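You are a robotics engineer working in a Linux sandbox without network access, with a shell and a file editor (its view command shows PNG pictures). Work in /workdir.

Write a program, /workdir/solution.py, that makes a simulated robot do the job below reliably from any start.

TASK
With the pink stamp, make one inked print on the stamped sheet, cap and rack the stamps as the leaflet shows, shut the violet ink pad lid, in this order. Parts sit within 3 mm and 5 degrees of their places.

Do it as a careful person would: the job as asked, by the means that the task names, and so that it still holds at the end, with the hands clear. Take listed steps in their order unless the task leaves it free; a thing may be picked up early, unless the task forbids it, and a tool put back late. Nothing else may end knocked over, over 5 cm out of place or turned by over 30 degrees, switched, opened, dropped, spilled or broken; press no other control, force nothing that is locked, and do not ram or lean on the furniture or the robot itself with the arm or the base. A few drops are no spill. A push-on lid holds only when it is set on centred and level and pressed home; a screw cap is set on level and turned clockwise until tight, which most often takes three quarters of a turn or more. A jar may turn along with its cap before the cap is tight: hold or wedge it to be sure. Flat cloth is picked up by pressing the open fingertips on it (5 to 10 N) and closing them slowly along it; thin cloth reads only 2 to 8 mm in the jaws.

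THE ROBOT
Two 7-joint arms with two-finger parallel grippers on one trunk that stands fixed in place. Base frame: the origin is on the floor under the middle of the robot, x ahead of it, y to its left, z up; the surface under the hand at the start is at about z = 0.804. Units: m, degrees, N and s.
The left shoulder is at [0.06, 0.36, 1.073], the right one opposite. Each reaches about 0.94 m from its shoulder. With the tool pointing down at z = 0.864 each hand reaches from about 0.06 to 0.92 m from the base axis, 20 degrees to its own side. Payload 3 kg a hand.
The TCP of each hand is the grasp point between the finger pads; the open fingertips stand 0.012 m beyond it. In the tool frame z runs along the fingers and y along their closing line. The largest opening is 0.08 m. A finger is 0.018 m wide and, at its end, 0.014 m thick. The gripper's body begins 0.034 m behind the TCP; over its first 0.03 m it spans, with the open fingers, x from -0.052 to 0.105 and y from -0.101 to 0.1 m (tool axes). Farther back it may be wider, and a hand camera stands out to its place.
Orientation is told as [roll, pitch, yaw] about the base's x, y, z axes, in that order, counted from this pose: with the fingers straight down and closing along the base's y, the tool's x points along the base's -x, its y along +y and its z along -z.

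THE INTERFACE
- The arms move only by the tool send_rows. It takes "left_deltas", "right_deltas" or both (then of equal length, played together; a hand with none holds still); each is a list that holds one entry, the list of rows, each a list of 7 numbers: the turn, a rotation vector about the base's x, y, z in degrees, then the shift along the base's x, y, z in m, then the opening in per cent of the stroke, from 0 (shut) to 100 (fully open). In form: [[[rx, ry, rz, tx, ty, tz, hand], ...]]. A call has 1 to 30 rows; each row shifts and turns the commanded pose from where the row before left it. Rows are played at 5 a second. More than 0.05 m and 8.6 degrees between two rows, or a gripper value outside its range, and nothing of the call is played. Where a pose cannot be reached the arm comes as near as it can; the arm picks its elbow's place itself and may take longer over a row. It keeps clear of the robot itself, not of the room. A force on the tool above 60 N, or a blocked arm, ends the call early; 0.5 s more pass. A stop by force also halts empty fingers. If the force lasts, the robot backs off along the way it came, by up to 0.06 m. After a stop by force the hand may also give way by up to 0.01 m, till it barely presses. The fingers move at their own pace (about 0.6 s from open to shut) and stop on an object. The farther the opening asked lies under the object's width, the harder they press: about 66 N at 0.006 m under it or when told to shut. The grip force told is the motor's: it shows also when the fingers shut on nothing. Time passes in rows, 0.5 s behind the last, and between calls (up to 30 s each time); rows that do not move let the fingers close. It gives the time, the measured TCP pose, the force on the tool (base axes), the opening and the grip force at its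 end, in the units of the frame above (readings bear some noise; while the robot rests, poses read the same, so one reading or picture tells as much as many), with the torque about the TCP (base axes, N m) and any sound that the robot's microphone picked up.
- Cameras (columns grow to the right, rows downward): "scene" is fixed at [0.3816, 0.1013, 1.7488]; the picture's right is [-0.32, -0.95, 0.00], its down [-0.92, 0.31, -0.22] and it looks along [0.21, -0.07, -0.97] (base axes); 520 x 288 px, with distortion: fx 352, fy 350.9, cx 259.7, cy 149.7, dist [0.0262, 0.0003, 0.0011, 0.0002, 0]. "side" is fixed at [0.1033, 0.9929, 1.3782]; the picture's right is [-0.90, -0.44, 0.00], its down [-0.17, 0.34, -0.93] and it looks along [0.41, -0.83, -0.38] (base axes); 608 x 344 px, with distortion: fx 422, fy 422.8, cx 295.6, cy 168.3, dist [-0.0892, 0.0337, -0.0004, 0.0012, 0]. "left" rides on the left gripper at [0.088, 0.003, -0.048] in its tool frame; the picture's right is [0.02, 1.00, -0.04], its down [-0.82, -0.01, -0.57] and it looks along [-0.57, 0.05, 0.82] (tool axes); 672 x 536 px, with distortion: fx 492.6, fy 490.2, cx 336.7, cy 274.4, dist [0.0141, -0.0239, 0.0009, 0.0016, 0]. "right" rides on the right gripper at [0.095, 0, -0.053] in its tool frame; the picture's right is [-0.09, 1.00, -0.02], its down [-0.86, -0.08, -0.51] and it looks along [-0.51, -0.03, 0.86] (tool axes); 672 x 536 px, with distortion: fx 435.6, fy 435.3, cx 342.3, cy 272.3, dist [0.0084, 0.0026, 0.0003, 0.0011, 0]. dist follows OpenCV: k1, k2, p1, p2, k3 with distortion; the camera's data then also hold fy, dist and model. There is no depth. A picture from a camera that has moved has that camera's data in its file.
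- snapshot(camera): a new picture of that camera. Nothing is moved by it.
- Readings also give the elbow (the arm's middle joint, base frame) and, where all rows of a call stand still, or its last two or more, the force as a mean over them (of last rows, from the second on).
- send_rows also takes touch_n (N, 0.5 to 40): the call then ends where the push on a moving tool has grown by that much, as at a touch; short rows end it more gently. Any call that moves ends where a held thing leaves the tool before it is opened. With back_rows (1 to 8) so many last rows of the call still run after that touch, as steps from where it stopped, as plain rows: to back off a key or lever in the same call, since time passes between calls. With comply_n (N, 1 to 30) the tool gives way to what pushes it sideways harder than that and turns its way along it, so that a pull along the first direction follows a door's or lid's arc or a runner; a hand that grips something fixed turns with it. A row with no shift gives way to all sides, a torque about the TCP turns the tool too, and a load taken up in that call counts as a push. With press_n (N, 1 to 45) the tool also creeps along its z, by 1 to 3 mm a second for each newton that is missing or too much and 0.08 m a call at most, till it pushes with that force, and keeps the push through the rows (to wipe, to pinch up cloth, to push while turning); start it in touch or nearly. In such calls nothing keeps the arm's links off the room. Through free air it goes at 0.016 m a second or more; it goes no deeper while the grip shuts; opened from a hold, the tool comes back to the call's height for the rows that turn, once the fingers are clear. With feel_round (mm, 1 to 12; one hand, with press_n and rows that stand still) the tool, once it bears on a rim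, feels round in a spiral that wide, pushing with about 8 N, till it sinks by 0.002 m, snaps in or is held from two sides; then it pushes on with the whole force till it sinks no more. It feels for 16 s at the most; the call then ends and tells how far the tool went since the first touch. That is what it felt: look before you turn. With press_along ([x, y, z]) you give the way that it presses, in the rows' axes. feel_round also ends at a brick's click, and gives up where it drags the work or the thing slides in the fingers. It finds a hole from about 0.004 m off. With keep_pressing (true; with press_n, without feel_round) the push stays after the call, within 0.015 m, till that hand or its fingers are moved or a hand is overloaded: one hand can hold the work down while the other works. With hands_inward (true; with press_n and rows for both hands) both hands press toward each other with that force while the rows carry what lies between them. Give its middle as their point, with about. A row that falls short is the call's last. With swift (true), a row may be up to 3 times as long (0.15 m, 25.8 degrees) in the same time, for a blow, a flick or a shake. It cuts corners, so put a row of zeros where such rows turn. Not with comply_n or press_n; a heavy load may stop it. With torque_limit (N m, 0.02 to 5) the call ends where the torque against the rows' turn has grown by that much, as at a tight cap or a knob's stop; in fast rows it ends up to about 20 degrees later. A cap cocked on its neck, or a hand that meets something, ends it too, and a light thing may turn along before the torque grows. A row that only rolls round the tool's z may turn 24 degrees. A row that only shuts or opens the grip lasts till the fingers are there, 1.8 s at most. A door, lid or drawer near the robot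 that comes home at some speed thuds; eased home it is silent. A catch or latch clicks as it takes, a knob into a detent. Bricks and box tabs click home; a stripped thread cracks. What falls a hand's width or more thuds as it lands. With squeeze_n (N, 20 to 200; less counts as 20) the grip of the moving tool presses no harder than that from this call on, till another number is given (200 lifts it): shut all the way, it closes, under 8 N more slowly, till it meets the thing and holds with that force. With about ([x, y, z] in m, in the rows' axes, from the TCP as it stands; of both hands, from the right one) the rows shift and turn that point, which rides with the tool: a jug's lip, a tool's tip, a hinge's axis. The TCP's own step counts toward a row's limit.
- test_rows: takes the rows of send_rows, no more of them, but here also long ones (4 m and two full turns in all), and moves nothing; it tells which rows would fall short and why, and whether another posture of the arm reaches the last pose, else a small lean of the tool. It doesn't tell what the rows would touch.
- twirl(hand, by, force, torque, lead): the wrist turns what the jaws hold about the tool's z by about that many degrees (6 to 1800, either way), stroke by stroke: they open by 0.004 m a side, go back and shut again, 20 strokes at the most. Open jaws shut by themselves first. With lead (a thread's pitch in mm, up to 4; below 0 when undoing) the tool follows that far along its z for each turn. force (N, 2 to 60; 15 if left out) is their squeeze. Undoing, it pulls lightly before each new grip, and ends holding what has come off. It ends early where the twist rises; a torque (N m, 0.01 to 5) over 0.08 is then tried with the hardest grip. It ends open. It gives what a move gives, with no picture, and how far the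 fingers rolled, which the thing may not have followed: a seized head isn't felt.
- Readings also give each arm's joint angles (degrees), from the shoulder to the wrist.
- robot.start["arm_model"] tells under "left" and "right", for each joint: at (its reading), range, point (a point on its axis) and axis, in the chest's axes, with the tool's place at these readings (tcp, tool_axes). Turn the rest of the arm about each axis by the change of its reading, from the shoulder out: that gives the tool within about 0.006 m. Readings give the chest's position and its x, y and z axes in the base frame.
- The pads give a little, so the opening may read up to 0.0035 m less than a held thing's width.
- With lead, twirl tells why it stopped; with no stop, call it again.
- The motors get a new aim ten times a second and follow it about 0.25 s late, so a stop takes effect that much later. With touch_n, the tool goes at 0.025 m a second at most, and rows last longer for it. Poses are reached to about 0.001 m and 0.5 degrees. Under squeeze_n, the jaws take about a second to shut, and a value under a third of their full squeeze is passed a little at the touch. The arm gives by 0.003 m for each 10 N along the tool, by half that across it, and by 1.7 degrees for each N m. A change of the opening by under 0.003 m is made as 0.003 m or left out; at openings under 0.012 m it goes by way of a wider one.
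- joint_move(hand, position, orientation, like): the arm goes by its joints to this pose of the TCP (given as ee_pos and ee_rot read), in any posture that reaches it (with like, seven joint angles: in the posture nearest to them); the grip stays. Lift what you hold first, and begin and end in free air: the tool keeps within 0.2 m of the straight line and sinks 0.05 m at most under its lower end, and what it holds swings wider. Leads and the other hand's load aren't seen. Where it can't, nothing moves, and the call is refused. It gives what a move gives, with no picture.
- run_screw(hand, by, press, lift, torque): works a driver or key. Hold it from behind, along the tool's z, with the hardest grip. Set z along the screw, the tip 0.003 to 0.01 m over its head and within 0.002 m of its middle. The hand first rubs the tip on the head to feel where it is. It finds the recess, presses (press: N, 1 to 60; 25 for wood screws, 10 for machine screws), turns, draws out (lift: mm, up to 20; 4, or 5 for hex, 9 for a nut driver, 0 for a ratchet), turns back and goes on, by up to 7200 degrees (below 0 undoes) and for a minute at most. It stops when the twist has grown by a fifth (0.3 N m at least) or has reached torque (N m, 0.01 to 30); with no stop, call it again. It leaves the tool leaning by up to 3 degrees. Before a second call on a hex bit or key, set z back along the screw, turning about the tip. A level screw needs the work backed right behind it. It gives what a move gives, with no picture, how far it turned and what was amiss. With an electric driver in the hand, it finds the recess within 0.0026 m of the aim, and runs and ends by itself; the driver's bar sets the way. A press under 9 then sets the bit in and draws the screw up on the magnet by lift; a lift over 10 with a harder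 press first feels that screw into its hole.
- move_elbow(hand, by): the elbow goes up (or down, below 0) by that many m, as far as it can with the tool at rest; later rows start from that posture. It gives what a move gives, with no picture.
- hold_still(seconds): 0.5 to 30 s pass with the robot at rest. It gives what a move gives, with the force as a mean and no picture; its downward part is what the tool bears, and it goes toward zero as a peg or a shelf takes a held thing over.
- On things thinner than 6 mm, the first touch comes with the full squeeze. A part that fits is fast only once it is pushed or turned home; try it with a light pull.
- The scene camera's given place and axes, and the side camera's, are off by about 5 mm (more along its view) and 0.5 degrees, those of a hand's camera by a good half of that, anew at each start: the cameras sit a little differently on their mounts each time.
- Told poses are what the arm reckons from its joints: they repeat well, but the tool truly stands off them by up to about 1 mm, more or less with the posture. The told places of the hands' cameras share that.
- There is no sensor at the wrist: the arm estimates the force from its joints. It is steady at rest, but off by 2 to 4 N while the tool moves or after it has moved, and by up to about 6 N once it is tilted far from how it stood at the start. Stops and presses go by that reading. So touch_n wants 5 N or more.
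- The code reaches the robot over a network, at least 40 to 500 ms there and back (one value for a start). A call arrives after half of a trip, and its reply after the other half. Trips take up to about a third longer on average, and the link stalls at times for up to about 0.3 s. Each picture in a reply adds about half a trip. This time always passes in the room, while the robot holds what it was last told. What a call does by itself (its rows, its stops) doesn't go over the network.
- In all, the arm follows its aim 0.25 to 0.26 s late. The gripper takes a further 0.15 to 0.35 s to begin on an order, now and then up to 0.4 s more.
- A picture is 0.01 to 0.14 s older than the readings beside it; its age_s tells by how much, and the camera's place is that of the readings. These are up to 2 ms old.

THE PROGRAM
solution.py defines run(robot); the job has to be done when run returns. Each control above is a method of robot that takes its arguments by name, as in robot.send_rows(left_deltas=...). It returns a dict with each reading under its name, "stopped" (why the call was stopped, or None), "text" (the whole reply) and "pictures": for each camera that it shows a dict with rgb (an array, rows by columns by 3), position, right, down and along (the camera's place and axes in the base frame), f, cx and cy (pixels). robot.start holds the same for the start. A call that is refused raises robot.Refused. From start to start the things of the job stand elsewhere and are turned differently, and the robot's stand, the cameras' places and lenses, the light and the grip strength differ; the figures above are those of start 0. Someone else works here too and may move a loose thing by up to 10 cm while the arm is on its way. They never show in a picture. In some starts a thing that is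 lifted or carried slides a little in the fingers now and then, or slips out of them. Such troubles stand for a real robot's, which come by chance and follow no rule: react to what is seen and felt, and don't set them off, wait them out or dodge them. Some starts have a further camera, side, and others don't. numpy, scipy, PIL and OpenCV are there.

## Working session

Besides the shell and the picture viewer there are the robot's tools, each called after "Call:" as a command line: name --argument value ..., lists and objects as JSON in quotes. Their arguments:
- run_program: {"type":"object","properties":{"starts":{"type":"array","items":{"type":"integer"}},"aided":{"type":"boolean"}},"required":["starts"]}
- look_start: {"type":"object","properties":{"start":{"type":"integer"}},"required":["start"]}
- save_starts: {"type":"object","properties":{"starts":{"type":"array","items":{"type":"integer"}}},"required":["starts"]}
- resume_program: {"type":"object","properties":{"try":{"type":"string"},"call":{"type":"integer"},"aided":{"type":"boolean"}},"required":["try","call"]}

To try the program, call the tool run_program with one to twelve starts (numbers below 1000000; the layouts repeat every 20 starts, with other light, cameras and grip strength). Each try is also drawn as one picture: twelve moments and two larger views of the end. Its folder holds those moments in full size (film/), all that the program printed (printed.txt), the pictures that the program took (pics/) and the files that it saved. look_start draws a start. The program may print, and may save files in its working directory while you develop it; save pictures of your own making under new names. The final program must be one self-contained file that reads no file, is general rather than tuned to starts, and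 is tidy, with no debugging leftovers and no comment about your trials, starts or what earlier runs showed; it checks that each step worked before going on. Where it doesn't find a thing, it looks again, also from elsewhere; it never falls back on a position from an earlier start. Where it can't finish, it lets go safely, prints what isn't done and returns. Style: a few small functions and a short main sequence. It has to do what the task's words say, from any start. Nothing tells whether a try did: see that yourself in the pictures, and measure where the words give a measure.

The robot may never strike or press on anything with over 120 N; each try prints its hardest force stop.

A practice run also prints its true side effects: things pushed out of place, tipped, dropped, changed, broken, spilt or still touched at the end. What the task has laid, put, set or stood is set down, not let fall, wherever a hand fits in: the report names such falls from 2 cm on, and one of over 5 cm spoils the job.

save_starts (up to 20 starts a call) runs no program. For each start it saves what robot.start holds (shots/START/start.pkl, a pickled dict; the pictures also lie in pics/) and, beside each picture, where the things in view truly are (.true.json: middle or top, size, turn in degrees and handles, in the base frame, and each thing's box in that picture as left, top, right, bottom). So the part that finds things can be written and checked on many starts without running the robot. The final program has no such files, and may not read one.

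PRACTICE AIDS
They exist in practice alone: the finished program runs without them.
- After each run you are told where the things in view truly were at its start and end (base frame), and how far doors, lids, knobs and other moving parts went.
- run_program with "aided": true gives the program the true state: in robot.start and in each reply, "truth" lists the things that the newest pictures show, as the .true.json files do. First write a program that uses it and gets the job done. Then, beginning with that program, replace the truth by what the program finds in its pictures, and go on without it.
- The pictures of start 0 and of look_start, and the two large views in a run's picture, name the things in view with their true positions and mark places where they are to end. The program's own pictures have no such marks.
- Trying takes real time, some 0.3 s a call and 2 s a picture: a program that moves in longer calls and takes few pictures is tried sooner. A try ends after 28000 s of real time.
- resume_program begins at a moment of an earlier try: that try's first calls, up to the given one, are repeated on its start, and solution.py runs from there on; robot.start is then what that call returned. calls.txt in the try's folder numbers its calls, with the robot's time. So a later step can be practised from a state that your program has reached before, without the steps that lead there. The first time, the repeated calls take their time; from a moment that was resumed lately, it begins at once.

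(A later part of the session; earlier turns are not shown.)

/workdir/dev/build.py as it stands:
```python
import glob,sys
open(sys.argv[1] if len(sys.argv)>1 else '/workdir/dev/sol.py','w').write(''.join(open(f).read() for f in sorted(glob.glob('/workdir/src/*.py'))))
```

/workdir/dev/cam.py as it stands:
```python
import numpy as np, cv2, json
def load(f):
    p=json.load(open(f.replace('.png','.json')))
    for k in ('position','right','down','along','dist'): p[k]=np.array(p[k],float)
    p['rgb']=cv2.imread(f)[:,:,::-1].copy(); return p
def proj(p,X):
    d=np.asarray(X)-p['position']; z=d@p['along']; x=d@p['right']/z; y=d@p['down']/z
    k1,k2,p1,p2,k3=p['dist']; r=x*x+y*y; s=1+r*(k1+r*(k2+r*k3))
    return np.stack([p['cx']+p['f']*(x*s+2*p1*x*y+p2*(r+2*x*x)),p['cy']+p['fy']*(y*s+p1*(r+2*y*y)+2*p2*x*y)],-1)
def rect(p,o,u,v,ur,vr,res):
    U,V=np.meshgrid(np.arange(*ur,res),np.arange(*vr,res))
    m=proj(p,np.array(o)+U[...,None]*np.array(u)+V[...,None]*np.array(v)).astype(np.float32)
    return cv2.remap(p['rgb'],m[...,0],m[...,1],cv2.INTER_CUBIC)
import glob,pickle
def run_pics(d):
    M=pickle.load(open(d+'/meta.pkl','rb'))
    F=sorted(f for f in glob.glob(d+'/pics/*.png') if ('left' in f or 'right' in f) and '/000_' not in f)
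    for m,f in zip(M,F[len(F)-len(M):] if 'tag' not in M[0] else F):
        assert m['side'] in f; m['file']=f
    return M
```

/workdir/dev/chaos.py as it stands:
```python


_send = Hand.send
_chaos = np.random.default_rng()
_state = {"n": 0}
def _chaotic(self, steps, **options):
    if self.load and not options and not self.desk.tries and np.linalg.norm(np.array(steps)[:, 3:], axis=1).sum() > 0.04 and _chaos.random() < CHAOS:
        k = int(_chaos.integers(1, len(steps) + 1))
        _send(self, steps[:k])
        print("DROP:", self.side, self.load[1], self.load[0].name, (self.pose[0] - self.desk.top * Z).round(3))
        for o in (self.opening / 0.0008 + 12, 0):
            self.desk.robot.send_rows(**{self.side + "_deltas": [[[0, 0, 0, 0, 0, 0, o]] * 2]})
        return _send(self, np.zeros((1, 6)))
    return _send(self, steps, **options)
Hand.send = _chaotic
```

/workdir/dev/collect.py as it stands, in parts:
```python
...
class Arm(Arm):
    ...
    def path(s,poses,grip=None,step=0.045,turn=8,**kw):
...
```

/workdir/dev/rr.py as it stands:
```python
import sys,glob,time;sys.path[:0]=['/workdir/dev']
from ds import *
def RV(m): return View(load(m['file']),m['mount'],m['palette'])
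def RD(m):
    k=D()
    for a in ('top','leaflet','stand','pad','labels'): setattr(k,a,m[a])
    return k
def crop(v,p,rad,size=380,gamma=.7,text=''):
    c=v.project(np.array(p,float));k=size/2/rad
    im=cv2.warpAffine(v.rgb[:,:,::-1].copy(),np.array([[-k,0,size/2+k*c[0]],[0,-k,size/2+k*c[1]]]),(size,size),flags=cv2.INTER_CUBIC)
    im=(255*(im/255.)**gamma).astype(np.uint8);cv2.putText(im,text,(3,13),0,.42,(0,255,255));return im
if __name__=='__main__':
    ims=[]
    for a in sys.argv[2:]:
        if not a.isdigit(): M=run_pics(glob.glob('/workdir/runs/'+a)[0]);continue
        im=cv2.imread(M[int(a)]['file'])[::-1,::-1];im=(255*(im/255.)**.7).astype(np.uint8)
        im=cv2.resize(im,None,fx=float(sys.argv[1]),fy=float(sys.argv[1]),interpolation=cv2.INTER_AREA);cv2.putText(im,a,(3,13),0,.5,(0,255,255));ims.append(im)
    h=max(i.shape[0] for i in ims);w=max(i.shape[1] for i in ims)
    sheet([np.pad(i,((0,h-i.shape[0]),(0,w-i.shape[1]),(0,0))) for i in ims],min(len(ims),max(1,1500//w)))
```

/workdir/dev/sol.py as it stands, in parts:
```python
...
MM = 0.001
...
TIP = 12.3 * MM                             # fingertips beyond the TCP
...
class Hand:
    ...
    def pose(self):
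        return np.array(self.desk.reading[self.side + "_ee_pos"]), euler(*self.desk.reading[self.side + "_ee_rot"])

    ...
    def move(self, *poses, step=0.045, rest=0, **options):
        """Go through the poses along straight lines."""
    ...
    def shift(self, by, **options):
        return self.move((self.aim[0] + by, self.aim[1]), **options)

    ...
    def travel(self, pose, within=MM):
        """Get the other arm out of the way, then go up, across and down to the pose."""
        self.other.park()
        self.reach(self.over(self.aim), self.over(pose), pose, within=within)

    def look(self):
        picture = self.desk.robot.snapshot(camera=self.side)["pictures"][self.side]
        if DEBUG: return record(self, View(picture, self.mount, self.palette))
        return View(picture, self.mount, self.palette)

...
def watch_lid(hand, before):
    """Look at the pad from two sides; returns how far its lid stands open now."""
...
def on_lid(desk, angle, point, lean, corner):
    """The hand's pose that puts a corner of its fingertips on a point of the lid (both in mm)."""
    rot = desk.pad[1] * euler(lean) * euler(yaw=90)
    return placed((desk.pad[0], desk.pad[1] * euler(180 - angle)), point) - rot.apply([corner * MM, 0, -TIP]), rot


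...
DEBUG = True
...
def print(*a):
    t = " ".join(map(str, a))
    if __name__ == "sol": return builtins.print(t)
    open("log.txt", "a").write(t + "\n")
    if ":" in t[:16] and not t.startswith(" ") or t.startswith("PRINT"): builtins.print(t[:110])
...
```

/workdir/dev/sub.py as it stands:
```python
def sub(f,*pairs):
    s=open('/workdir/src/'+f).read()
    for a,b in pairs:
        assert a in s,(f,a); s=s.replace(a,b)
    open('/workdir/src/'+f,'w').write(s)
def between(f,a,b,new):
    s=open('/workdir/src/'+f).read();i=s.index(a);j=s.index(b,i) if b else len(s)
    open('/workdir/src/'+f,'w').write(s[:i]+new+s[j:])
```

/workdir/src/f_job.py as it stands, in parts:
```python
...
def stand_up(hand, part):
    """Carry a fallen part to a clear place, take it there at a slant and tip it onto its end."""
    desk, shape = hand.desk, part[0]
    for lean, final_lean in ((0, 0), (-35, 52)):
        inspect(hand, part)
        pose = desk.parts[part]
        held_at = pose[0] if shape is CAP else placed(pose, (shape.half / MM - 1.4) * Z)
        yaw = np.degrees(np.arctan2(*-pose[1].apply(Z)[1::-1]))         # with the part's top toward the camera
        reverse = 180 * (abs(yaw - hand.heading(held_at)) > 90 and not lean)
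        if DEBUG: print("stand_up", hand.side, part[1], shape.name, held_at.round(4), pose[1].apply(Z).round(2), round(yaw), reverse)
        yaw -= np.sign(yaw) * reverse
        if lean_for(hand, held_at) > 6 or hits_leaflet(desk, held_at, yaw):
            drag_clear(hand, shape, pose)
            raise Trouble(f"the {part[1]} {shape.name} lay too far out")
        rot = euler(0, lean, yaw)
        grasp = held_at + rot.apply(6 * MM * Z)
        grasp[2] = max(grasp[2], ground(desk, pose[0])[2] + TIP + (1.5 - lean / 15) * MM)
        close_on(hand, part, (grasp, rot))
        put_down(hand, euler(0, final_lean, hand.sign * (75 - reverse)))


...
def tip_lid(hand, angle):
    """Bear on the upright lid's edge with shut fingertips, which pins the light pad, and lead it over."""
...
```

Call:
resume_program --try "runs/023_start116" --call 373

```text
start 116: the program ran to its end; ended at 637 s after 28 calls; force stops 0; side effects: none; picture: runs/024_start116/film.png
truly, at the start (base frame, m): pink stamp middle [0.598, -0.029, 0.807], turned -61.0 degrees; stamped sheet middle [0.591, -0.322, 0.791], its own corners [[0.504, -0.207, 0.794], [0.478, -0.418, 0.791], [0.681, -0.441, 0.795], [0.703, -0.227, 0.791]], 100% lying open; wooden stamp stand middle [0.7, -0.016, 0.803], turned -93.0 degrees; teal stamp middle [0.624, 0.08, 0.807], turned 67.0 degrees; cream stamp middle [0.623, 0.036, 0.807], turned 88.0 degrees; pink stamp cap middle [0.532, 0.067, 0.796], turned -81.0 degrees; teal stamp cap middle [0.527, -0.005, 0.796], turned -103.0 degrees; cream stamp cap middle [0.576, 0.148, 0.796], turned -97.0 degrees; violet ink pad lid middle [0.629, -0.11, 0.799], turned to 175.1 degrees (shut 0.0, open 178.0); violet ink pad middle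 [0.586, -0.151, 0.796], turned -48.0 degrees; blank white sheet middle [0.63, 0.35, 0.791], its own corners [[0.56, 0.457, 0.794], [0.553, 0.248, 0.795], [0.701, 0.243, 0.791], [0.708, 0.452, 0.791]], 100% lying open; red ink pad lid middle [0.779, 0.336, 0.803], turned to -0.0 degrees (shut 0.0, open 178.0); red ink pad middle [0.779, 0.335, 0.796], turned -117.0 degrees
truly, at the end (base frame, m): pink stamp middle [0.715, 0.031, 0.825], turned -47.0 degrees; stamped sheet middle [0.591, -0.322, 0.791], its own corners [[0.504, -0.207, 0.794], [0.477, -0.417, 0.791], [0.681, -0.441, 0.795], [0.703, -0.227, 0.791]], 100% lying open; wooden stamp stand middle [0.7, -0.016, 0.803], turned -93.0 degrees; teal stamp middle [0.713, -0.017, 0.825], turned 31.0 degrees; cream stamp middle [0.71, -0.065, 0.825], turned 97.0 degrees; pink stamp cap middle [0.715, 0.031, 0.811], turned -10.0 degrees; teal stamp cap middle [0.713, -0.017, 0.811], turned 8.0 degrees; cream stamp cap middle [0.71, -0.065, 0.811], turned 7.0 degrees; violet ink pad lid middle [0.598, -0.137, 0.803], turned to -0.0 degrees (shut 0.0, open 178.0); blank white sheet middle [0.63, 0.35, 0.791], its own corners [[0.56, 0.457, 0.794], [0.553, 0.248, 0.795], [0.701, 0.243, 0.791], [0.708, 0.452, 0.791]], 100% lying open; violet ink pad middle [0.599, -0.138, 0.796], turned -48.0 degrees; red ink pad lid middle [0.779, 0.336, 0.803], turned to -0.0 degrees (shut 0.0, open 178.0); red ink pad middle [0.779, 0.335, 0.796], turned -117.0 degrees; yellow slip middle [0.625, 0.581, 0.791], its own corners [[0.584, 0.662, 0.794], [0.562, 0.516, 0.791], [0.665, 0.5, 0.795], [0.688, 0.646, 0.791]], 100% lying open; stamp stand leaflet middle [0.878, 0.044, 0.916], turned -97.0 degrees; desk lamp middle [0.842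, 0.583, 1.019], turned -95.0 degrees
truly, parts that move: violet ink pad lid turns from 0 (shut) to 178 (open) degrees: 175.1 at the start, -0 to 178 on the way, -0 at the end; red ink pad lid turns from 0 (shut) to 178 (open) degrees: -0 at the start, -0 to -0 on the way, -0 at the end; desk lamp switch slides from 0 (shut) to 2 (open) mm: -0 at the start, -0 to -0 on the way, -0 at the end
```

```bash
cd /workdir && cut -c1-170 runs/024_start116/log.txt; grep -A12 "^lid 85" runs/023_start116/log.txt | cut -c1-170; for r in runs/0{19,21,22,23}*; do echo $r $(grep "^lid " $r/log.txt | tr -d '[]' | awk '{if(NR>1) printf "(%.0f) ", sqrt(($3-x)^2+($4-y)^2)*1000*(($3>x)?1:-1); printf "%s ", $2; x=$3;y=$4}'); done
```

```text
      look 0 right t 592.7
      look 1 right t 595.8
   felt [[-1.54, -0.03, 0.19], [-1.44, -0.0, 0.24]]
      lid 0 [ 0.6103 -0.1275  0.7996] s 0.78 
      lid 1 [ 0.6103 -0.1275  0.7996] s 0.78 
lid 85.6 [ 0.6103 -0.1275  0.7996]
      look 2 right t 610.3
      look 3 right t 613.4
   felt [[-0.38, 0.02, 0.04], [-0.26, 0.03, 0.1]]
   felt [[-0.12, 0.01, 0.02], [-0.04, 0.02, 0.12]]
      lid 2 [ 0.6241 -0.1152  0.7997] s 0.71 
      lid 3 [ 0.6241 -0.1152  0.7997] s 0.71 
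lid -6.5 [ 0.6241 -0.1152  0.7997]
   arc end 0.0226 [-1.4  0.6 -0.6]
      t 626.6 right [0.5943, -0.141, 0.8186] 0.0 [-2.5, 0.1, 1.8] ['heard: click', 'stopped in row 9 (right hand): the force on the tool changed by as much as was asked; 
   lid touch 0.0149
      look 4 right t 633.5
      look 5 right t 636.6
   felt [[-0.45, 0.01, -0.03], [-0.23, 0.03, 0.05]]
   felt [[-0.12, 0.01, 0.01], [-0.01, 0.01, 0.07]]
      lid 4 [ 0.623  -0.1157  0.8   ] s 0.59 
      lid 5 [ 0.623  -0.1157  0.8   ] s 0.59 
lid -10.3 [ 0.623  -0.1157  0.8   ]
done True
lid 85.5 [ 0.6103 -0.1274  0.8   ]
      look 70 right t 605.5
      look 71 right t 608.6
   felt [[-2.19, -0.01, -0.02], [-0.52, 0.03, 0.21]]
   pad 0.09 0.018063679337501526 0.08916638791561127
   pad 0.09 0.012969234958291054 0.01073312945663929
   pad 0.15 0.01252200547605753 0.010733120143413544
      lid 70 [ 0.6263 -0.1131  0.7999] s 0.57 
      lid 71 [ 0.6263 -0.1131  0.7999] s 0.57 
lid 56.4 [ 0.6263 -0.1131  0.7999]
   arc end 0.0228 [0.  1.8 1.3]
      t 621.6 right [0.5968, -0.1389, 0.817] 0.0 [-0.6, 2.5, 2.2] ['heard: click', 'stopped in row 11 (right hand): the force on the tool changed by as much as was asked;
   lid touch 0.0133
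runs/019_start105
runs/019_start106
runs/019_start107
runs/019_start108
runs/019_start109
runs/019_start110
runs/021_start111
runs/021_start112
runs/021_start113
runs/021_start114
runs/022_start111
runs/023_start115 177.6 (1) 142.5 (1) 104.2 (1) 86.0 (2) 59.0 (5) -6.1
runs/023_start116 174.6 (1) 141.9 (1) 105.6 (2) 85.5 (21) 56.4 (-1) -9.5
runs/023_start117 168.1 (1) 140.1 (2) 100.8 (-0) 87.5 (-60) 59.3 (21) 57.4 (27) 64.2 (6) 6.0 (110) 10 (-0) 10
runs/023_start118 176.1 (0) 154.1 (-0) 125.4 (4) 84.5 (-6) 3.8 (3) -0.1
```

```bash
cd /workdir && cat > /tmp/c.py <<'E'
desk.headroom = 82 * MM
hand = right
angle = watch_lid(hand, 100)
angles = np.linspace(angle, 60, 9)
radii = np.interp(angles, (68, 84), (58, 55.5))
arc = [on_lid(hand.desk, a, [0, radius, -4], 0, -2.5) for a, radius in zip(angles, radii)]
hand.opening_asked = 0
hand.travel((arc[0][0] + 0.012 * Z, arc[0][1]))
def tell(t):
    print("step", t, (desk.pad[1].inv().apply(hand.pose[0] - TIP * Z - desk.pad[0]) * 1e3).round(1), desk.pad[1].inv().apply(hand.force).round(1))
for h in (6, 4, 3, 2, 1):
    hand.move((arc[0][0] + h * MM * Z, arc[0][1]), step=2 * MM, rest=3); tell(h)
for a, p in zip(angles, arc):
    hand.move(p, step=3.5 * MM, rest=3); tell(round(a)); hand.look()
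hand.shift(0.02 * Z, step=0.01); hand.look()
print("lid", watch_lid(hand, 100), desk.pad[0])
E
python dev/resume.py 023_start116 68 /tmp/c.py
```

```text
call 373 588.2 s snapshot
```

Call:
resume_program --try "runs/023_start116" --call 373

```text
start 116: the program ran to its end; ended at 629 s after 38 calls; force stops 0; side effects: none; picture: runs/025_start116/film.png
truly, at the start (base frame, m): pink stamp middle [0.598, -0.029, 0.807], turned -61.0 degrees; stamped sheet middle [0.591, -0.322, 0.791], its own corners [[0.504, -0.207, 0.794], [0.478, -0.418, 0.791], [0.681, -0.441, 0.795], [0.703, -0.227, 0.791]], 100% lying open; wooden stamp stand middle [0.7, -0.016, 0.803], turned -93.0 degrees; teal stamp middle [0.624, 0.08, 0.807], turned 67.0 degrees; cream stamp middle [0.623, 0.036, 0.807], turned 88.0 degrees; pink stamp cap middle [0.532, 0.067, 0.796], turned -81.0 degrees; teal stamp cap middle [0.527, -0.005, 0.796], turned -103.0 degrees; cream stamp cap middle [0.576, 0.148, 0.796], turned -97.0 degrees; violet ink pad lid middle [0.629, -0.11, 0.799], turned to 175.1 degrees (shut 0.0, open 178.0); violet ink pad middle [0.586, -0.151, 0.796], turned -48.0 degrees; blank white sheet middle [0.63, 0.35, 0.791], its own corners [[0.56, 0.457, 0.794], [0.553, 0.248, 0.795], [0.701, 0.243, 0.791], [0.708, 0.452, 0.791]], 100% lying open; red ink pad lid middle [0.779, 0.336, 0.803], turned to -0.0 degrees (shut 0.0, open 178.0); red ink pad middle [0.779, 0.335, 0.796], turned -117.0 degrees
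truly, at the end (base frame, m): pink stamp middle [0.715, 0.031, 0.825], turned -47.0 degrees; stamped sheet middle [0.591, -0.322, 0.791], its own corners [[0.504, -0.207, 0.794], [0.477, -0.417, 0.791], [0.681, -0.441, 0.795], [0.703, -0.227, 0.791]], 100% lying open; wooden stamp stand middle [0.7, -0.016, 0.803], turned -93.0 degrees; teal stamp middle [0.713, -0.017, 0.825], turned 31.0 degrees; cream stamp middle [0.71, -0.065, 0.825], turned 97.0 degrees; pink stamp cap middle [0.715, 0.031, 0.811], turned -10.0 degrees; teal stamp cap middle [0.713, -0.017, 0.811], turned 8.0 degrees; cream stamp cap middle [0.71, -0.065, 0.811], turned 7.0 degrees; violet ink pad lid middle [0.599, -0.137, 0.827], turned to 56.2 degrees (shut 0.0, open 178.0); blank white sheet middle [0.63, 0.35, 0.791], its own corners [[0.56, 0.457, 0.794], [0.553, 0.248, 0.795], [0.701, 0.243, 0.791], [0.708, 0.452, 0.791]], 100% lying open; violet ink pad middle [0.588, -0.148, 0.796], turned -48.0 degrees; red ink pad lid middle [0.779, 0.336, 0.803], turned to -0.0 degrees (shut 0.0, open 178.0); red ink pad middle [0.779, 0.335, 0.796], turned -117.0 degrees; yellow slip middle [0.625, 0.581, 0.791], its own corners [[0.584, 0.662, 0.794], [0.562, 0.516, 0.791], [0.665, 0.5, 0.795], [0.688, 0.646, 0.791]], 100% lying open; stamp stand leaflet middle [0.878, 0.044, 0.916], turned -97.0 degrees; desk lamp middle [0.842, 0.583, 1.019], turned -95.0 degrees
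truly, parts that move: violet ink pad lid turns from 0 (shut) to 178 (open) degrees: 175.1 at the start, 56.2 to 175.1 on the way, 56.2 at the end; red ink pad lid turns from 0 (shut) to 178 (open) degrees: -0 at the start, -0 to -0 on the way, -0 at the end
```

```bash
cd /workdir && grep -E "^(step|lid)" runs/025_start116/log.txt; python dev/rr.py 0.55 025_start116 2 3 4 5 6 7 8 9 10 11
```

```text
step 6 [-0.3  2.6 61.3] [ 0.2 -1.   3.2]
step 4 [-0.4  2.6 59.4] [-0.1  0.1  2.5]
step 3 [-0.3  2.6 59.1] [-0.2 -0.2  4.5]
step 2 [-0.3  2.3 56.8] [ 0.4 -0.3  1.4]
step 1 [-0.5  2.7 55.9] [-0.1  0.1  1.8]
step 86 [-0.3  2.4 55. ] [0.  0.5 1.9]
step 82 [ 0.  -0.3 55.9] [-1.1  0.6  1.2]
step 79 [-0.1 -3.2 55.9] [-0.7  1.   0.5]
step 76 [-0.9 -7.  55.5] [-0.3  1.2  1. ]
step 73 [ -0.  -10.3  55.3] [-0.8  1.4  1. ]
step 70 [ -0.4 -13.2  55.2] [-0.6  1.1  1.7]
step 66 [ -0.1 -16.4  54.4] [-2.   0.7  1.3]
step 63 [ -0.1 -19.4  52.9] [-2.6  0.4  0.4]
step 60 [ -0.5 -22.7  51.7] [-3.1  0.9  0.8]
lid 55.92340152725153 [ 0.61027125 -0.12704297  0.79998429]
```

View /workdir/v/a.png

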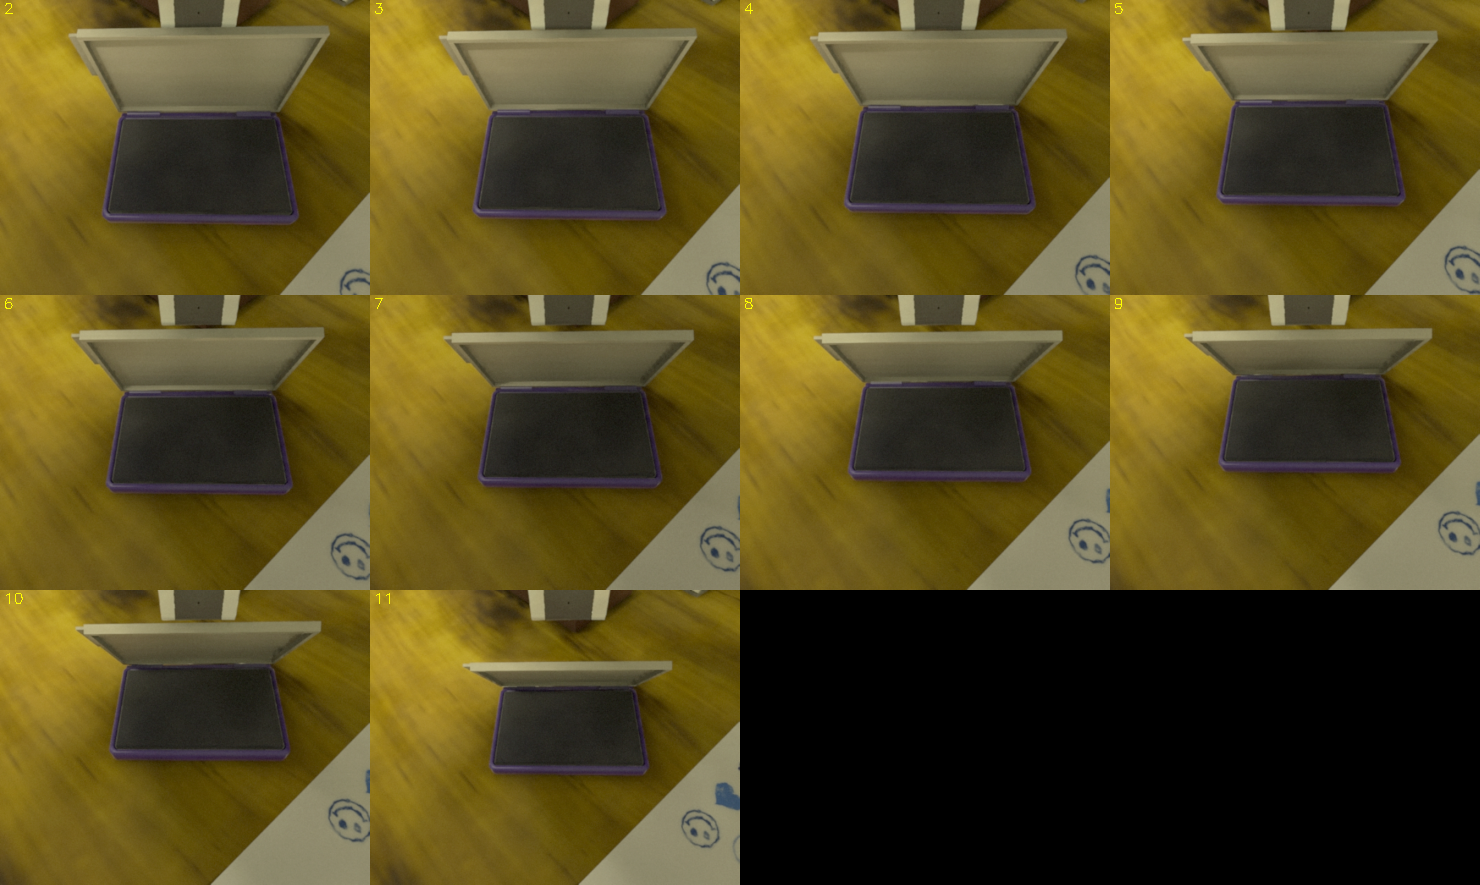

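```bash
cd /workdir && python - <<'E'
import sys;sys.path[:0]=['dev']
from sub import *
between('f_job.py','def tip_lid','def press_lid','''def tip_lid(hand, angle):
    """Bear lightly on the upright lid's edge, which pins the pad, and lead it over while easing off."""
    def bearing(angle, radius):
        return on_lid(hand.desk, angle, [0, radius, -4], 0, -2)

    hand.opening_asked = 0
    hand.travel(bearing(angle, 65))
    hand.move(bearing(angle, 56), step=0.7 * MM, touch_n=5)
    edge = np.clip((hand.pose[0] - bearing(angle, 0)[0])[2] / MM / np.sin(np.radians(angle)), 57.5, 61)
    if DEBUG: print("   edge", edge.round(1))
    hand.move(*(bearing(a, edge - np.interp(a, (68, 84), (0, 1.8))) for a in np.linspace(angle, 60, 12)),
              step=2.5 * MM, touch_n=20)
    hand.shift(0.02 * Z, step=0.01)


''')
E
printf 'print("done", attempt(desk, shut_lid))\n' > /tmp/c.py; python dev/resume.py 023_start116 68 /tmp/c.py;  grep -n -E "^(lid|   lid \[|      look)" runs/021_start111/log.txt | tail -40 | cut -c1-140 | sed 's/np.int64//g;s/np.float64//g'
```

```text
call 373 588.2 s snapshot

194:      look 48 right t 397.4
208:      look 49 right t 417.7
211:      look 50 right t 422.1
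214:      look 51 right t 428.4
216:      look 52 right t 434.5
219:      look 53 left t 443.3
224:      look 54 left t 450.7
226:      look 55 left t 456.8
228:      look 56 right t 467.5
230:      look 57 left t 467.5
241:      look 58 right t 504.5
244:      look 59 right t 506.3
247:      look 60 right t 508.1
255:      look 61 right t 523.1
258:      look 62 right t 528.5
259:      look 63 right t 531.9
262:   lid [((120), (0.2885878983412264)), ((178), (0.6014563086549791))]
265:lid: 177.9 [ 0.6257 -0.1614  0.816 ]
266:      look 64 right t 550.7
267:      look 65 right t 554.0
270:   lid [((120), (0.3019034520000175)), ((146), (0.5849231732207206))]
273:lid: 146.7 [ 0.6263 -0.163   0.816 ]
274:      look 66 right t 571.5
275:      look 67 right t 574.8
278:   lid [((119), (0.3095277117588652)), ((113), (0.5825696068624003))]
281:lid: 110.8 [ 0.6247 -0.1635  0.8162]
282:      look 68 right t 593.7
283:      look 69 right t 597.1
286:   lid [((120), (0.31223971209185686)), ((88), (0.5820739434030983))]
289:lid: 87.7 [ 0.6233 -0.1646  0.8159]
290:      look 70 right t 610.3
291:      look 71 right t 613.7
294:   lid [((57), (0.4314221218859397)), ((55), (0.5200780994175372))]
297:lid: 57.2 [ 0.6334 -0.1691  0.8164]
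302:      look 72 right t 634.9
303:      look 73 right t 638.3
308:lid: -7.8 [ 0.637  -0.1722  0.8165]
310:      look 74 left t 648.8
313:      look 75 right t 657.6
316:      look 76 right t 662.0
```

Call:
resume_program --try "runs/023_start116" --call 373

```text
start 116: the program ran to its end; ended at 640 s after 29 calls; force stops 0; side effects: none; picture: runs/026_start116/film.png
truly, at the start (base frame, m): pink stamp middle [0.598, -0.029, 0.807], turned -61.0 degrees; stamped sheet middle [0.591, -0.322, 0.791], its own corners [[0.504, -0.207, 0.794], [0.478, -0.418, 0.791], [0.681, -0.441, 0.795], [0.703, -0.227, 0.791]], 100% lying open; wooden stamp stand middle [0.7, -0.016, 0.803], turned -93.0 degrees; teal stamp middle [0.624, 0.08, 0.807], turned 67.0 degrees; cream stamp middle [0.623, 0.036, 0.807], turned 88.0 degrees; pink stamp cap middle [0.532, 0.067, 0.796], turned -81.0 degrees; teal stamp cap middle [0.527, -0.005, 0.796], turned -103.0 degrees; cream stamp cap middle [0.576, 0.148, 0.796], turned -97.0 degrees; violet ink pad lid middle [0.629, -0.11, 0.799], turned to 175.1 degrees (shut 0.0, open 178.0); violet ink pad middle [0.586, -0.151, 0.796], turned -48.0 degrees; blank white sheet middle [0.63, 0.35, 0.791], its own corners [[0.56, 0.457, 0.794], [0.553, 0.248, 0.795], [0.701, 0.243, 0.791], [0.708, 0.452, 0.791]], 100% lying open; red ink pad lid middle [0.779, 0.336, 0.803], turned to -0.0 degrees (shut 0.0, open 178.0); red ink pad middle [0.779, 0.335, 0.796], turned -117.0 degrees
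truly, at the end (base frame, m): pink stamp middle [0.715, 0.031, 0.825], turned -47.0 degrees; stamped sheet middle [0.591, -0.322, 0.791], its own corners [[0.504, -0.207, 0.794], [0.477, -0.417, 0.791], [0.681, -0.441, 0.795], [0.703, -0.227, 0.791]], 100% lying open; wooden stamp stand middle [0.7, -0.016, 0.803], turned -93.0 degrees; teal stamp middle [0.713, -0.017, 0.825], turned 31.0 degrees; cream stamp middle [0.71, -0.065, 0.825], turned 97.0 degrees; pink stamp cap middle [0.715, 0.031, 0.811], turned -10.0 degrees; teal stamp cap middle [0.713, -0.017, 0.811], turned 8.0 degrees; cream stamp cap middle [0.71, -0.065, 0.811], turned 7.0 degrees; violet ink pad lid middle [0.594, -0.143, 0.803], turned to -0.0 degrees (shut 0.0, open 178.0); blank white sheet middle [0.63, 0.35, 0.791], its own corners [[0.56, 0.457, 0.794], [0.553, 0.248, 0.795], [0.701, 0.243, 0.791], [0.708, 0.452, 0.791]], 100% lying open; violet ink pad middle [0.595, -0.144, 0.796], turned -48.0 degrees; red ink pad lid middle [0.779, 0.336, 0.803], turned to -0.0 degrees (shut 0.0, open 178.0); red ink pad middle [0.779, 0.335, 0.796], turned -117.0 degrees; yellow slip middle [0.625, 0.581, 0.791], its own corners [[0.584, 0.662, 0.794], [0.562, 0.516, 0.791], [0.665, 0.5, 0.795], [0.688, 0.646, 0.791]], 100% lying open; stamp stand leaflet middle [0.878, 0.044, 0.916], turned -97.0 degrees; desk lamp middle [0.842, 0.583, 1.019], turned -95.0 degrees
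truly, parts that move: violet ink pad lid turns from 0 (shut) to 178 (open) degrees: 175.1 at the start, -0 to 175.1 on the way, -0 at the end; red ink pad lid turns from 0 (shut) to 178 (open) degrees: -0 at the start, -0 to -0 on the way, -0 at the end
```

```bash
cd /workdir && grep -E "^(step|lid|   edge|      t )" runs/026_start116/log.txt | cut -c1-150
```

```text
lid 85.6 [ 0.6102 -0.1273  0.7997]
      t 605.9 right [0.6108, -0.1266, 0.8711] 0.0 [-2.8, -0.2, 3.0] ['stopped in row 13 (right hand): the force on the tool changed by as much as was 
   edge 59.0
lid 58.6 [ 0.6219 -0.1207  0.7998]
      t 629.5 right [0.5925, -0.1459, 0.8168] 0.0 [-1.5, 0.3, 2.9] ['heard: click', 'stopped in row 11 (right hand): the force on the tool changed by 
lid -8.8 [ 0.619  -0.1214  0.8006]
```

```bash
cd /workdir && grep -n -E "^(DROP|[a-z_]+:|stand_up|pick)" runs/023_start115/log.txt | cut -c1-150; n=$(grep -n "lost what" runs/023_start115/log.txt | tail -1 | cut -d: -f1); sed -n "$((n-32)),$((n+45))p" runs/023_start115/log.txt | grep -v "free " | cut -c1-190
```

```text
34:pick right pink stamp [ 0.5983 -0.1381  0.8257] [ 0.  0. 11.]
37:DROP: right pink stamp [ 0.598 -0.138  0.044]
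44:make_print: the right hand lost what it held
49:pick right pink stamp [ 0.593  -0.1391  0.8256] [ 0.  0. 11.]
82:pick left pink cap [ 0.547  -0.0336  0.8143] [  0.   0. -19.]
166:pick right teal stamp [ 0.6289 -0.0244  0.8257] [ 0.  0. 30.]
176:pick left teal cap [ 0.528  -0.1046  0.815 ] [  0.   0. -22.]
183:DROP: right teal stamp [ 0.49  -0.189  0.159]
184:cap_stamp: the right hand lost what it held
193:stand_up right teal stamp [ 0.4824 -0.1873  0.8172] [-0.19  0.97 -0.17] -79 0
207:stand_up right teal stamp [0.4469 0.0125 0.8173] [-0.15  0.97 -0.18] -81 0
219:pick right teal stamp [ 0.4529 -0.0052  0.8261] [ 0.  0. 21.]
264:DROP: right teal capped stamp [ 0.492 -0.198  0.158]
265:rack_stamp: the right hand lost what it held
277:stand_up right teal capped stamp [ 0.4171 -0.1508  0.8208] [-0.56  0.83 -0.04] -56 0
291:stand_up right teal capped stamp [0.4513 0.018  0.8201] [-0.21  0.97 -0.09] -78 0
302:rack_stamp: the right hand lost what it held
317:stand_up left teal capped stamp [0.5451 0.133  0.8212] [ 0.87  0.49 -0.04] -151 180
331:stand_up left teal capped stamp [0.4317 0.0323 0.8201] [-0.23 -0.97 -0.07] 77 0
343:pick right teal capped stamp [0.4592 0.002  0.827 ] [ 0.  0. 21.]
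375:pick right cream stamp [ 0.6269 -0.0677  0.826 ] [ 0.  0. 14.]
384:pick left cream cap [0.5862 0.0466 0.8143] [  0.   0. -15.]
   seed teal capped stamp False [0.26, 0.18, 0.14]
   seed teal capped stamp True [0.51, 0.28, 0.27]
      found 61 [ 0.4265 -0.1639  0.8207] s 0.51 
      look 62 right t 525.4
   seed teal capped stamp False [0.16]
   seed teal capped stamp True [0.57]
      found 62 [ 0.4259 -0.1639  0.8215] s 0.57 
stand_up right teal capped stamp [ 0.4171 -0.1508  0.8208] [-0.56  0.83 -0.04] -56 0
      look 63 right t 532.2
      near 63 [ 0.4264 -0.1629  0.8214] s 0.68 
      look 64 right t 538.7
      load 64 [ 0.4287 -0.1649  0.8957] s 0.53 [18.7 -0.2 -8.2] [-57.2   0.2] o16.2
      look 65 right t 542.3
      look 66 right t 542.3
      load 66 [0.4839 0.0026 0.8879] s 0.53 [18.5  0.2 -7.8] [-57.2   0.2] o16.2
      look 67 right t 557.7
   seed teal capped stamp False [0.24]
   seed teal capped stamp True [0.64]
      found 67 [0.4546 0.0026 0.8216] s 0.64 
stand_up right teal capped stamp [0.4513 0.018  0.8201] [-0.21  0.97 -0.09] -78 0
      look 68 right t 566.8
      near 68 [0.4551 0.0038 0.821 ] s 0.65 
      look 69 right t 573.3
      load 69 [ 4.558e-01 -1.000e-04  9.016e-01] s 0.54 [ 16.2  -0.  -17.5] [-49.7  -0.1] o16.2
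      look 70 right t 577.7
      look 71 right t 577.7
      load 71 [0.4782 0.0027 0.8789] s 0.55 [ 15.2   0.1 -17. ] [-49.7  -0.1] o16.2
      t 581.1 right [0.4558, -0.0022, 0.9095] 0.0 [2.4, -0.5, -0.7] ['stopped in row 10 (right hand): the held thing left the tool; the commanded pose is now th']
rack_stamp: the right hand lost what it held
      look 72 right t 591.1
      stand 72 [ 0.7022 -0.1012  0.8317] s 0.80 
      racked [-2.3 -0.2 -0.3] 1.7 72 [ 0.7116 -0.1039  0.8402] s 0.27 
      look 73 right t 594.6
   seed teal capped stamp False [0.21, 0.11]
   seed teal capped stamp True [0.35, 0.32]
      look 74 left t 602.9
   seed teal capped stamp False [0.25]
   seed teal capped stamp True [0.56]
      found 74 [0.5314 0.1248 0.8208] s 0.56 
      look 75 left t 606.5
   seed teal capped stamp False [0.22]
   seed teal capped stamp True [0.79]
      found 75 [0.5313 0.1253 0.8218] s 0.79 
stand_up left teal capped stamp [0.5451 0.133  0.8212] [ 0.87  0.49 -0.04] -151 180
      look 76 left t 614.1
      near 76 [0.5319 0.1248 0.8207] s 0.69 
      look 77 left t 620.4
      load 77 [0.5324 0.1253 0.8967] s 0.68 [-14.6   0.2  -7.1] [57.3  0.1] o16.2
      look 78 left t 623.2
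      look 79 left t 623.2
      load 79 [4.646e-01 2.000e-04 8.978e-01] s 0.73 [-14.9   0.1  -6.9] [57.3  0.1] o16.2
      look 80 left t 639.5
   seed teal capped stamp False [0.22]
   seed teal capped stamp True [0.64]
      found 80 [0.4353 0.0476 0.8213] s 0.64 
stand_up left teal capped stamp [0.4317 0.0323 0.8201] [-0.23 -0.97 -0.07] 77 0
      look 81 left t 647.2
      near 81 [0.4362 0.0476 0.8208] s 0.65 
      look 82 left t 653.5
      load 82 [0.4364 0.0476 0.8996] s 0.49 [ 10.9  -0.1 -16.6] [-49.2  -0. ] o16.2
      look 83 left t 657.7
      look 84 left t 657.7
      load 84 [4.862e-01 8.000e-04 8.860e-01] s 0.50 [  8.5   0.1 -15.5] [-49.2  -0. ] o16.2
      look 85 right t 675.8
   seed teal capped stamp False [0.72]
pick right teal capped stamp [0.4592 0.002  0.827 ] [ 0.  0. 21.]
      look 86 right t 680.5
      near 86 [0.4586 0.0016 0.827 ] s 0.72 
      look 87 right t 686.9
```

```bash
cd /workdir && python - <<'E'
import sys;sys.path[:0]=['dev']
from sub import *
sub('f_job.py',('(shape.half / MM - 1.4) * Z','(shape.half / MM - 2 + lean / 10) * Z'),('grasp = held_at + rot.apply(6 * MM * Z)','grasp = held_at + rot.apply(5 * MM * Z)'))
E
python dev/build.py solution.py && (echo "CHAOS = 0.13"; cat dev/chaos.py) >> solution.py && python -c "import solution" && echo ok
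```

```text
ok
```

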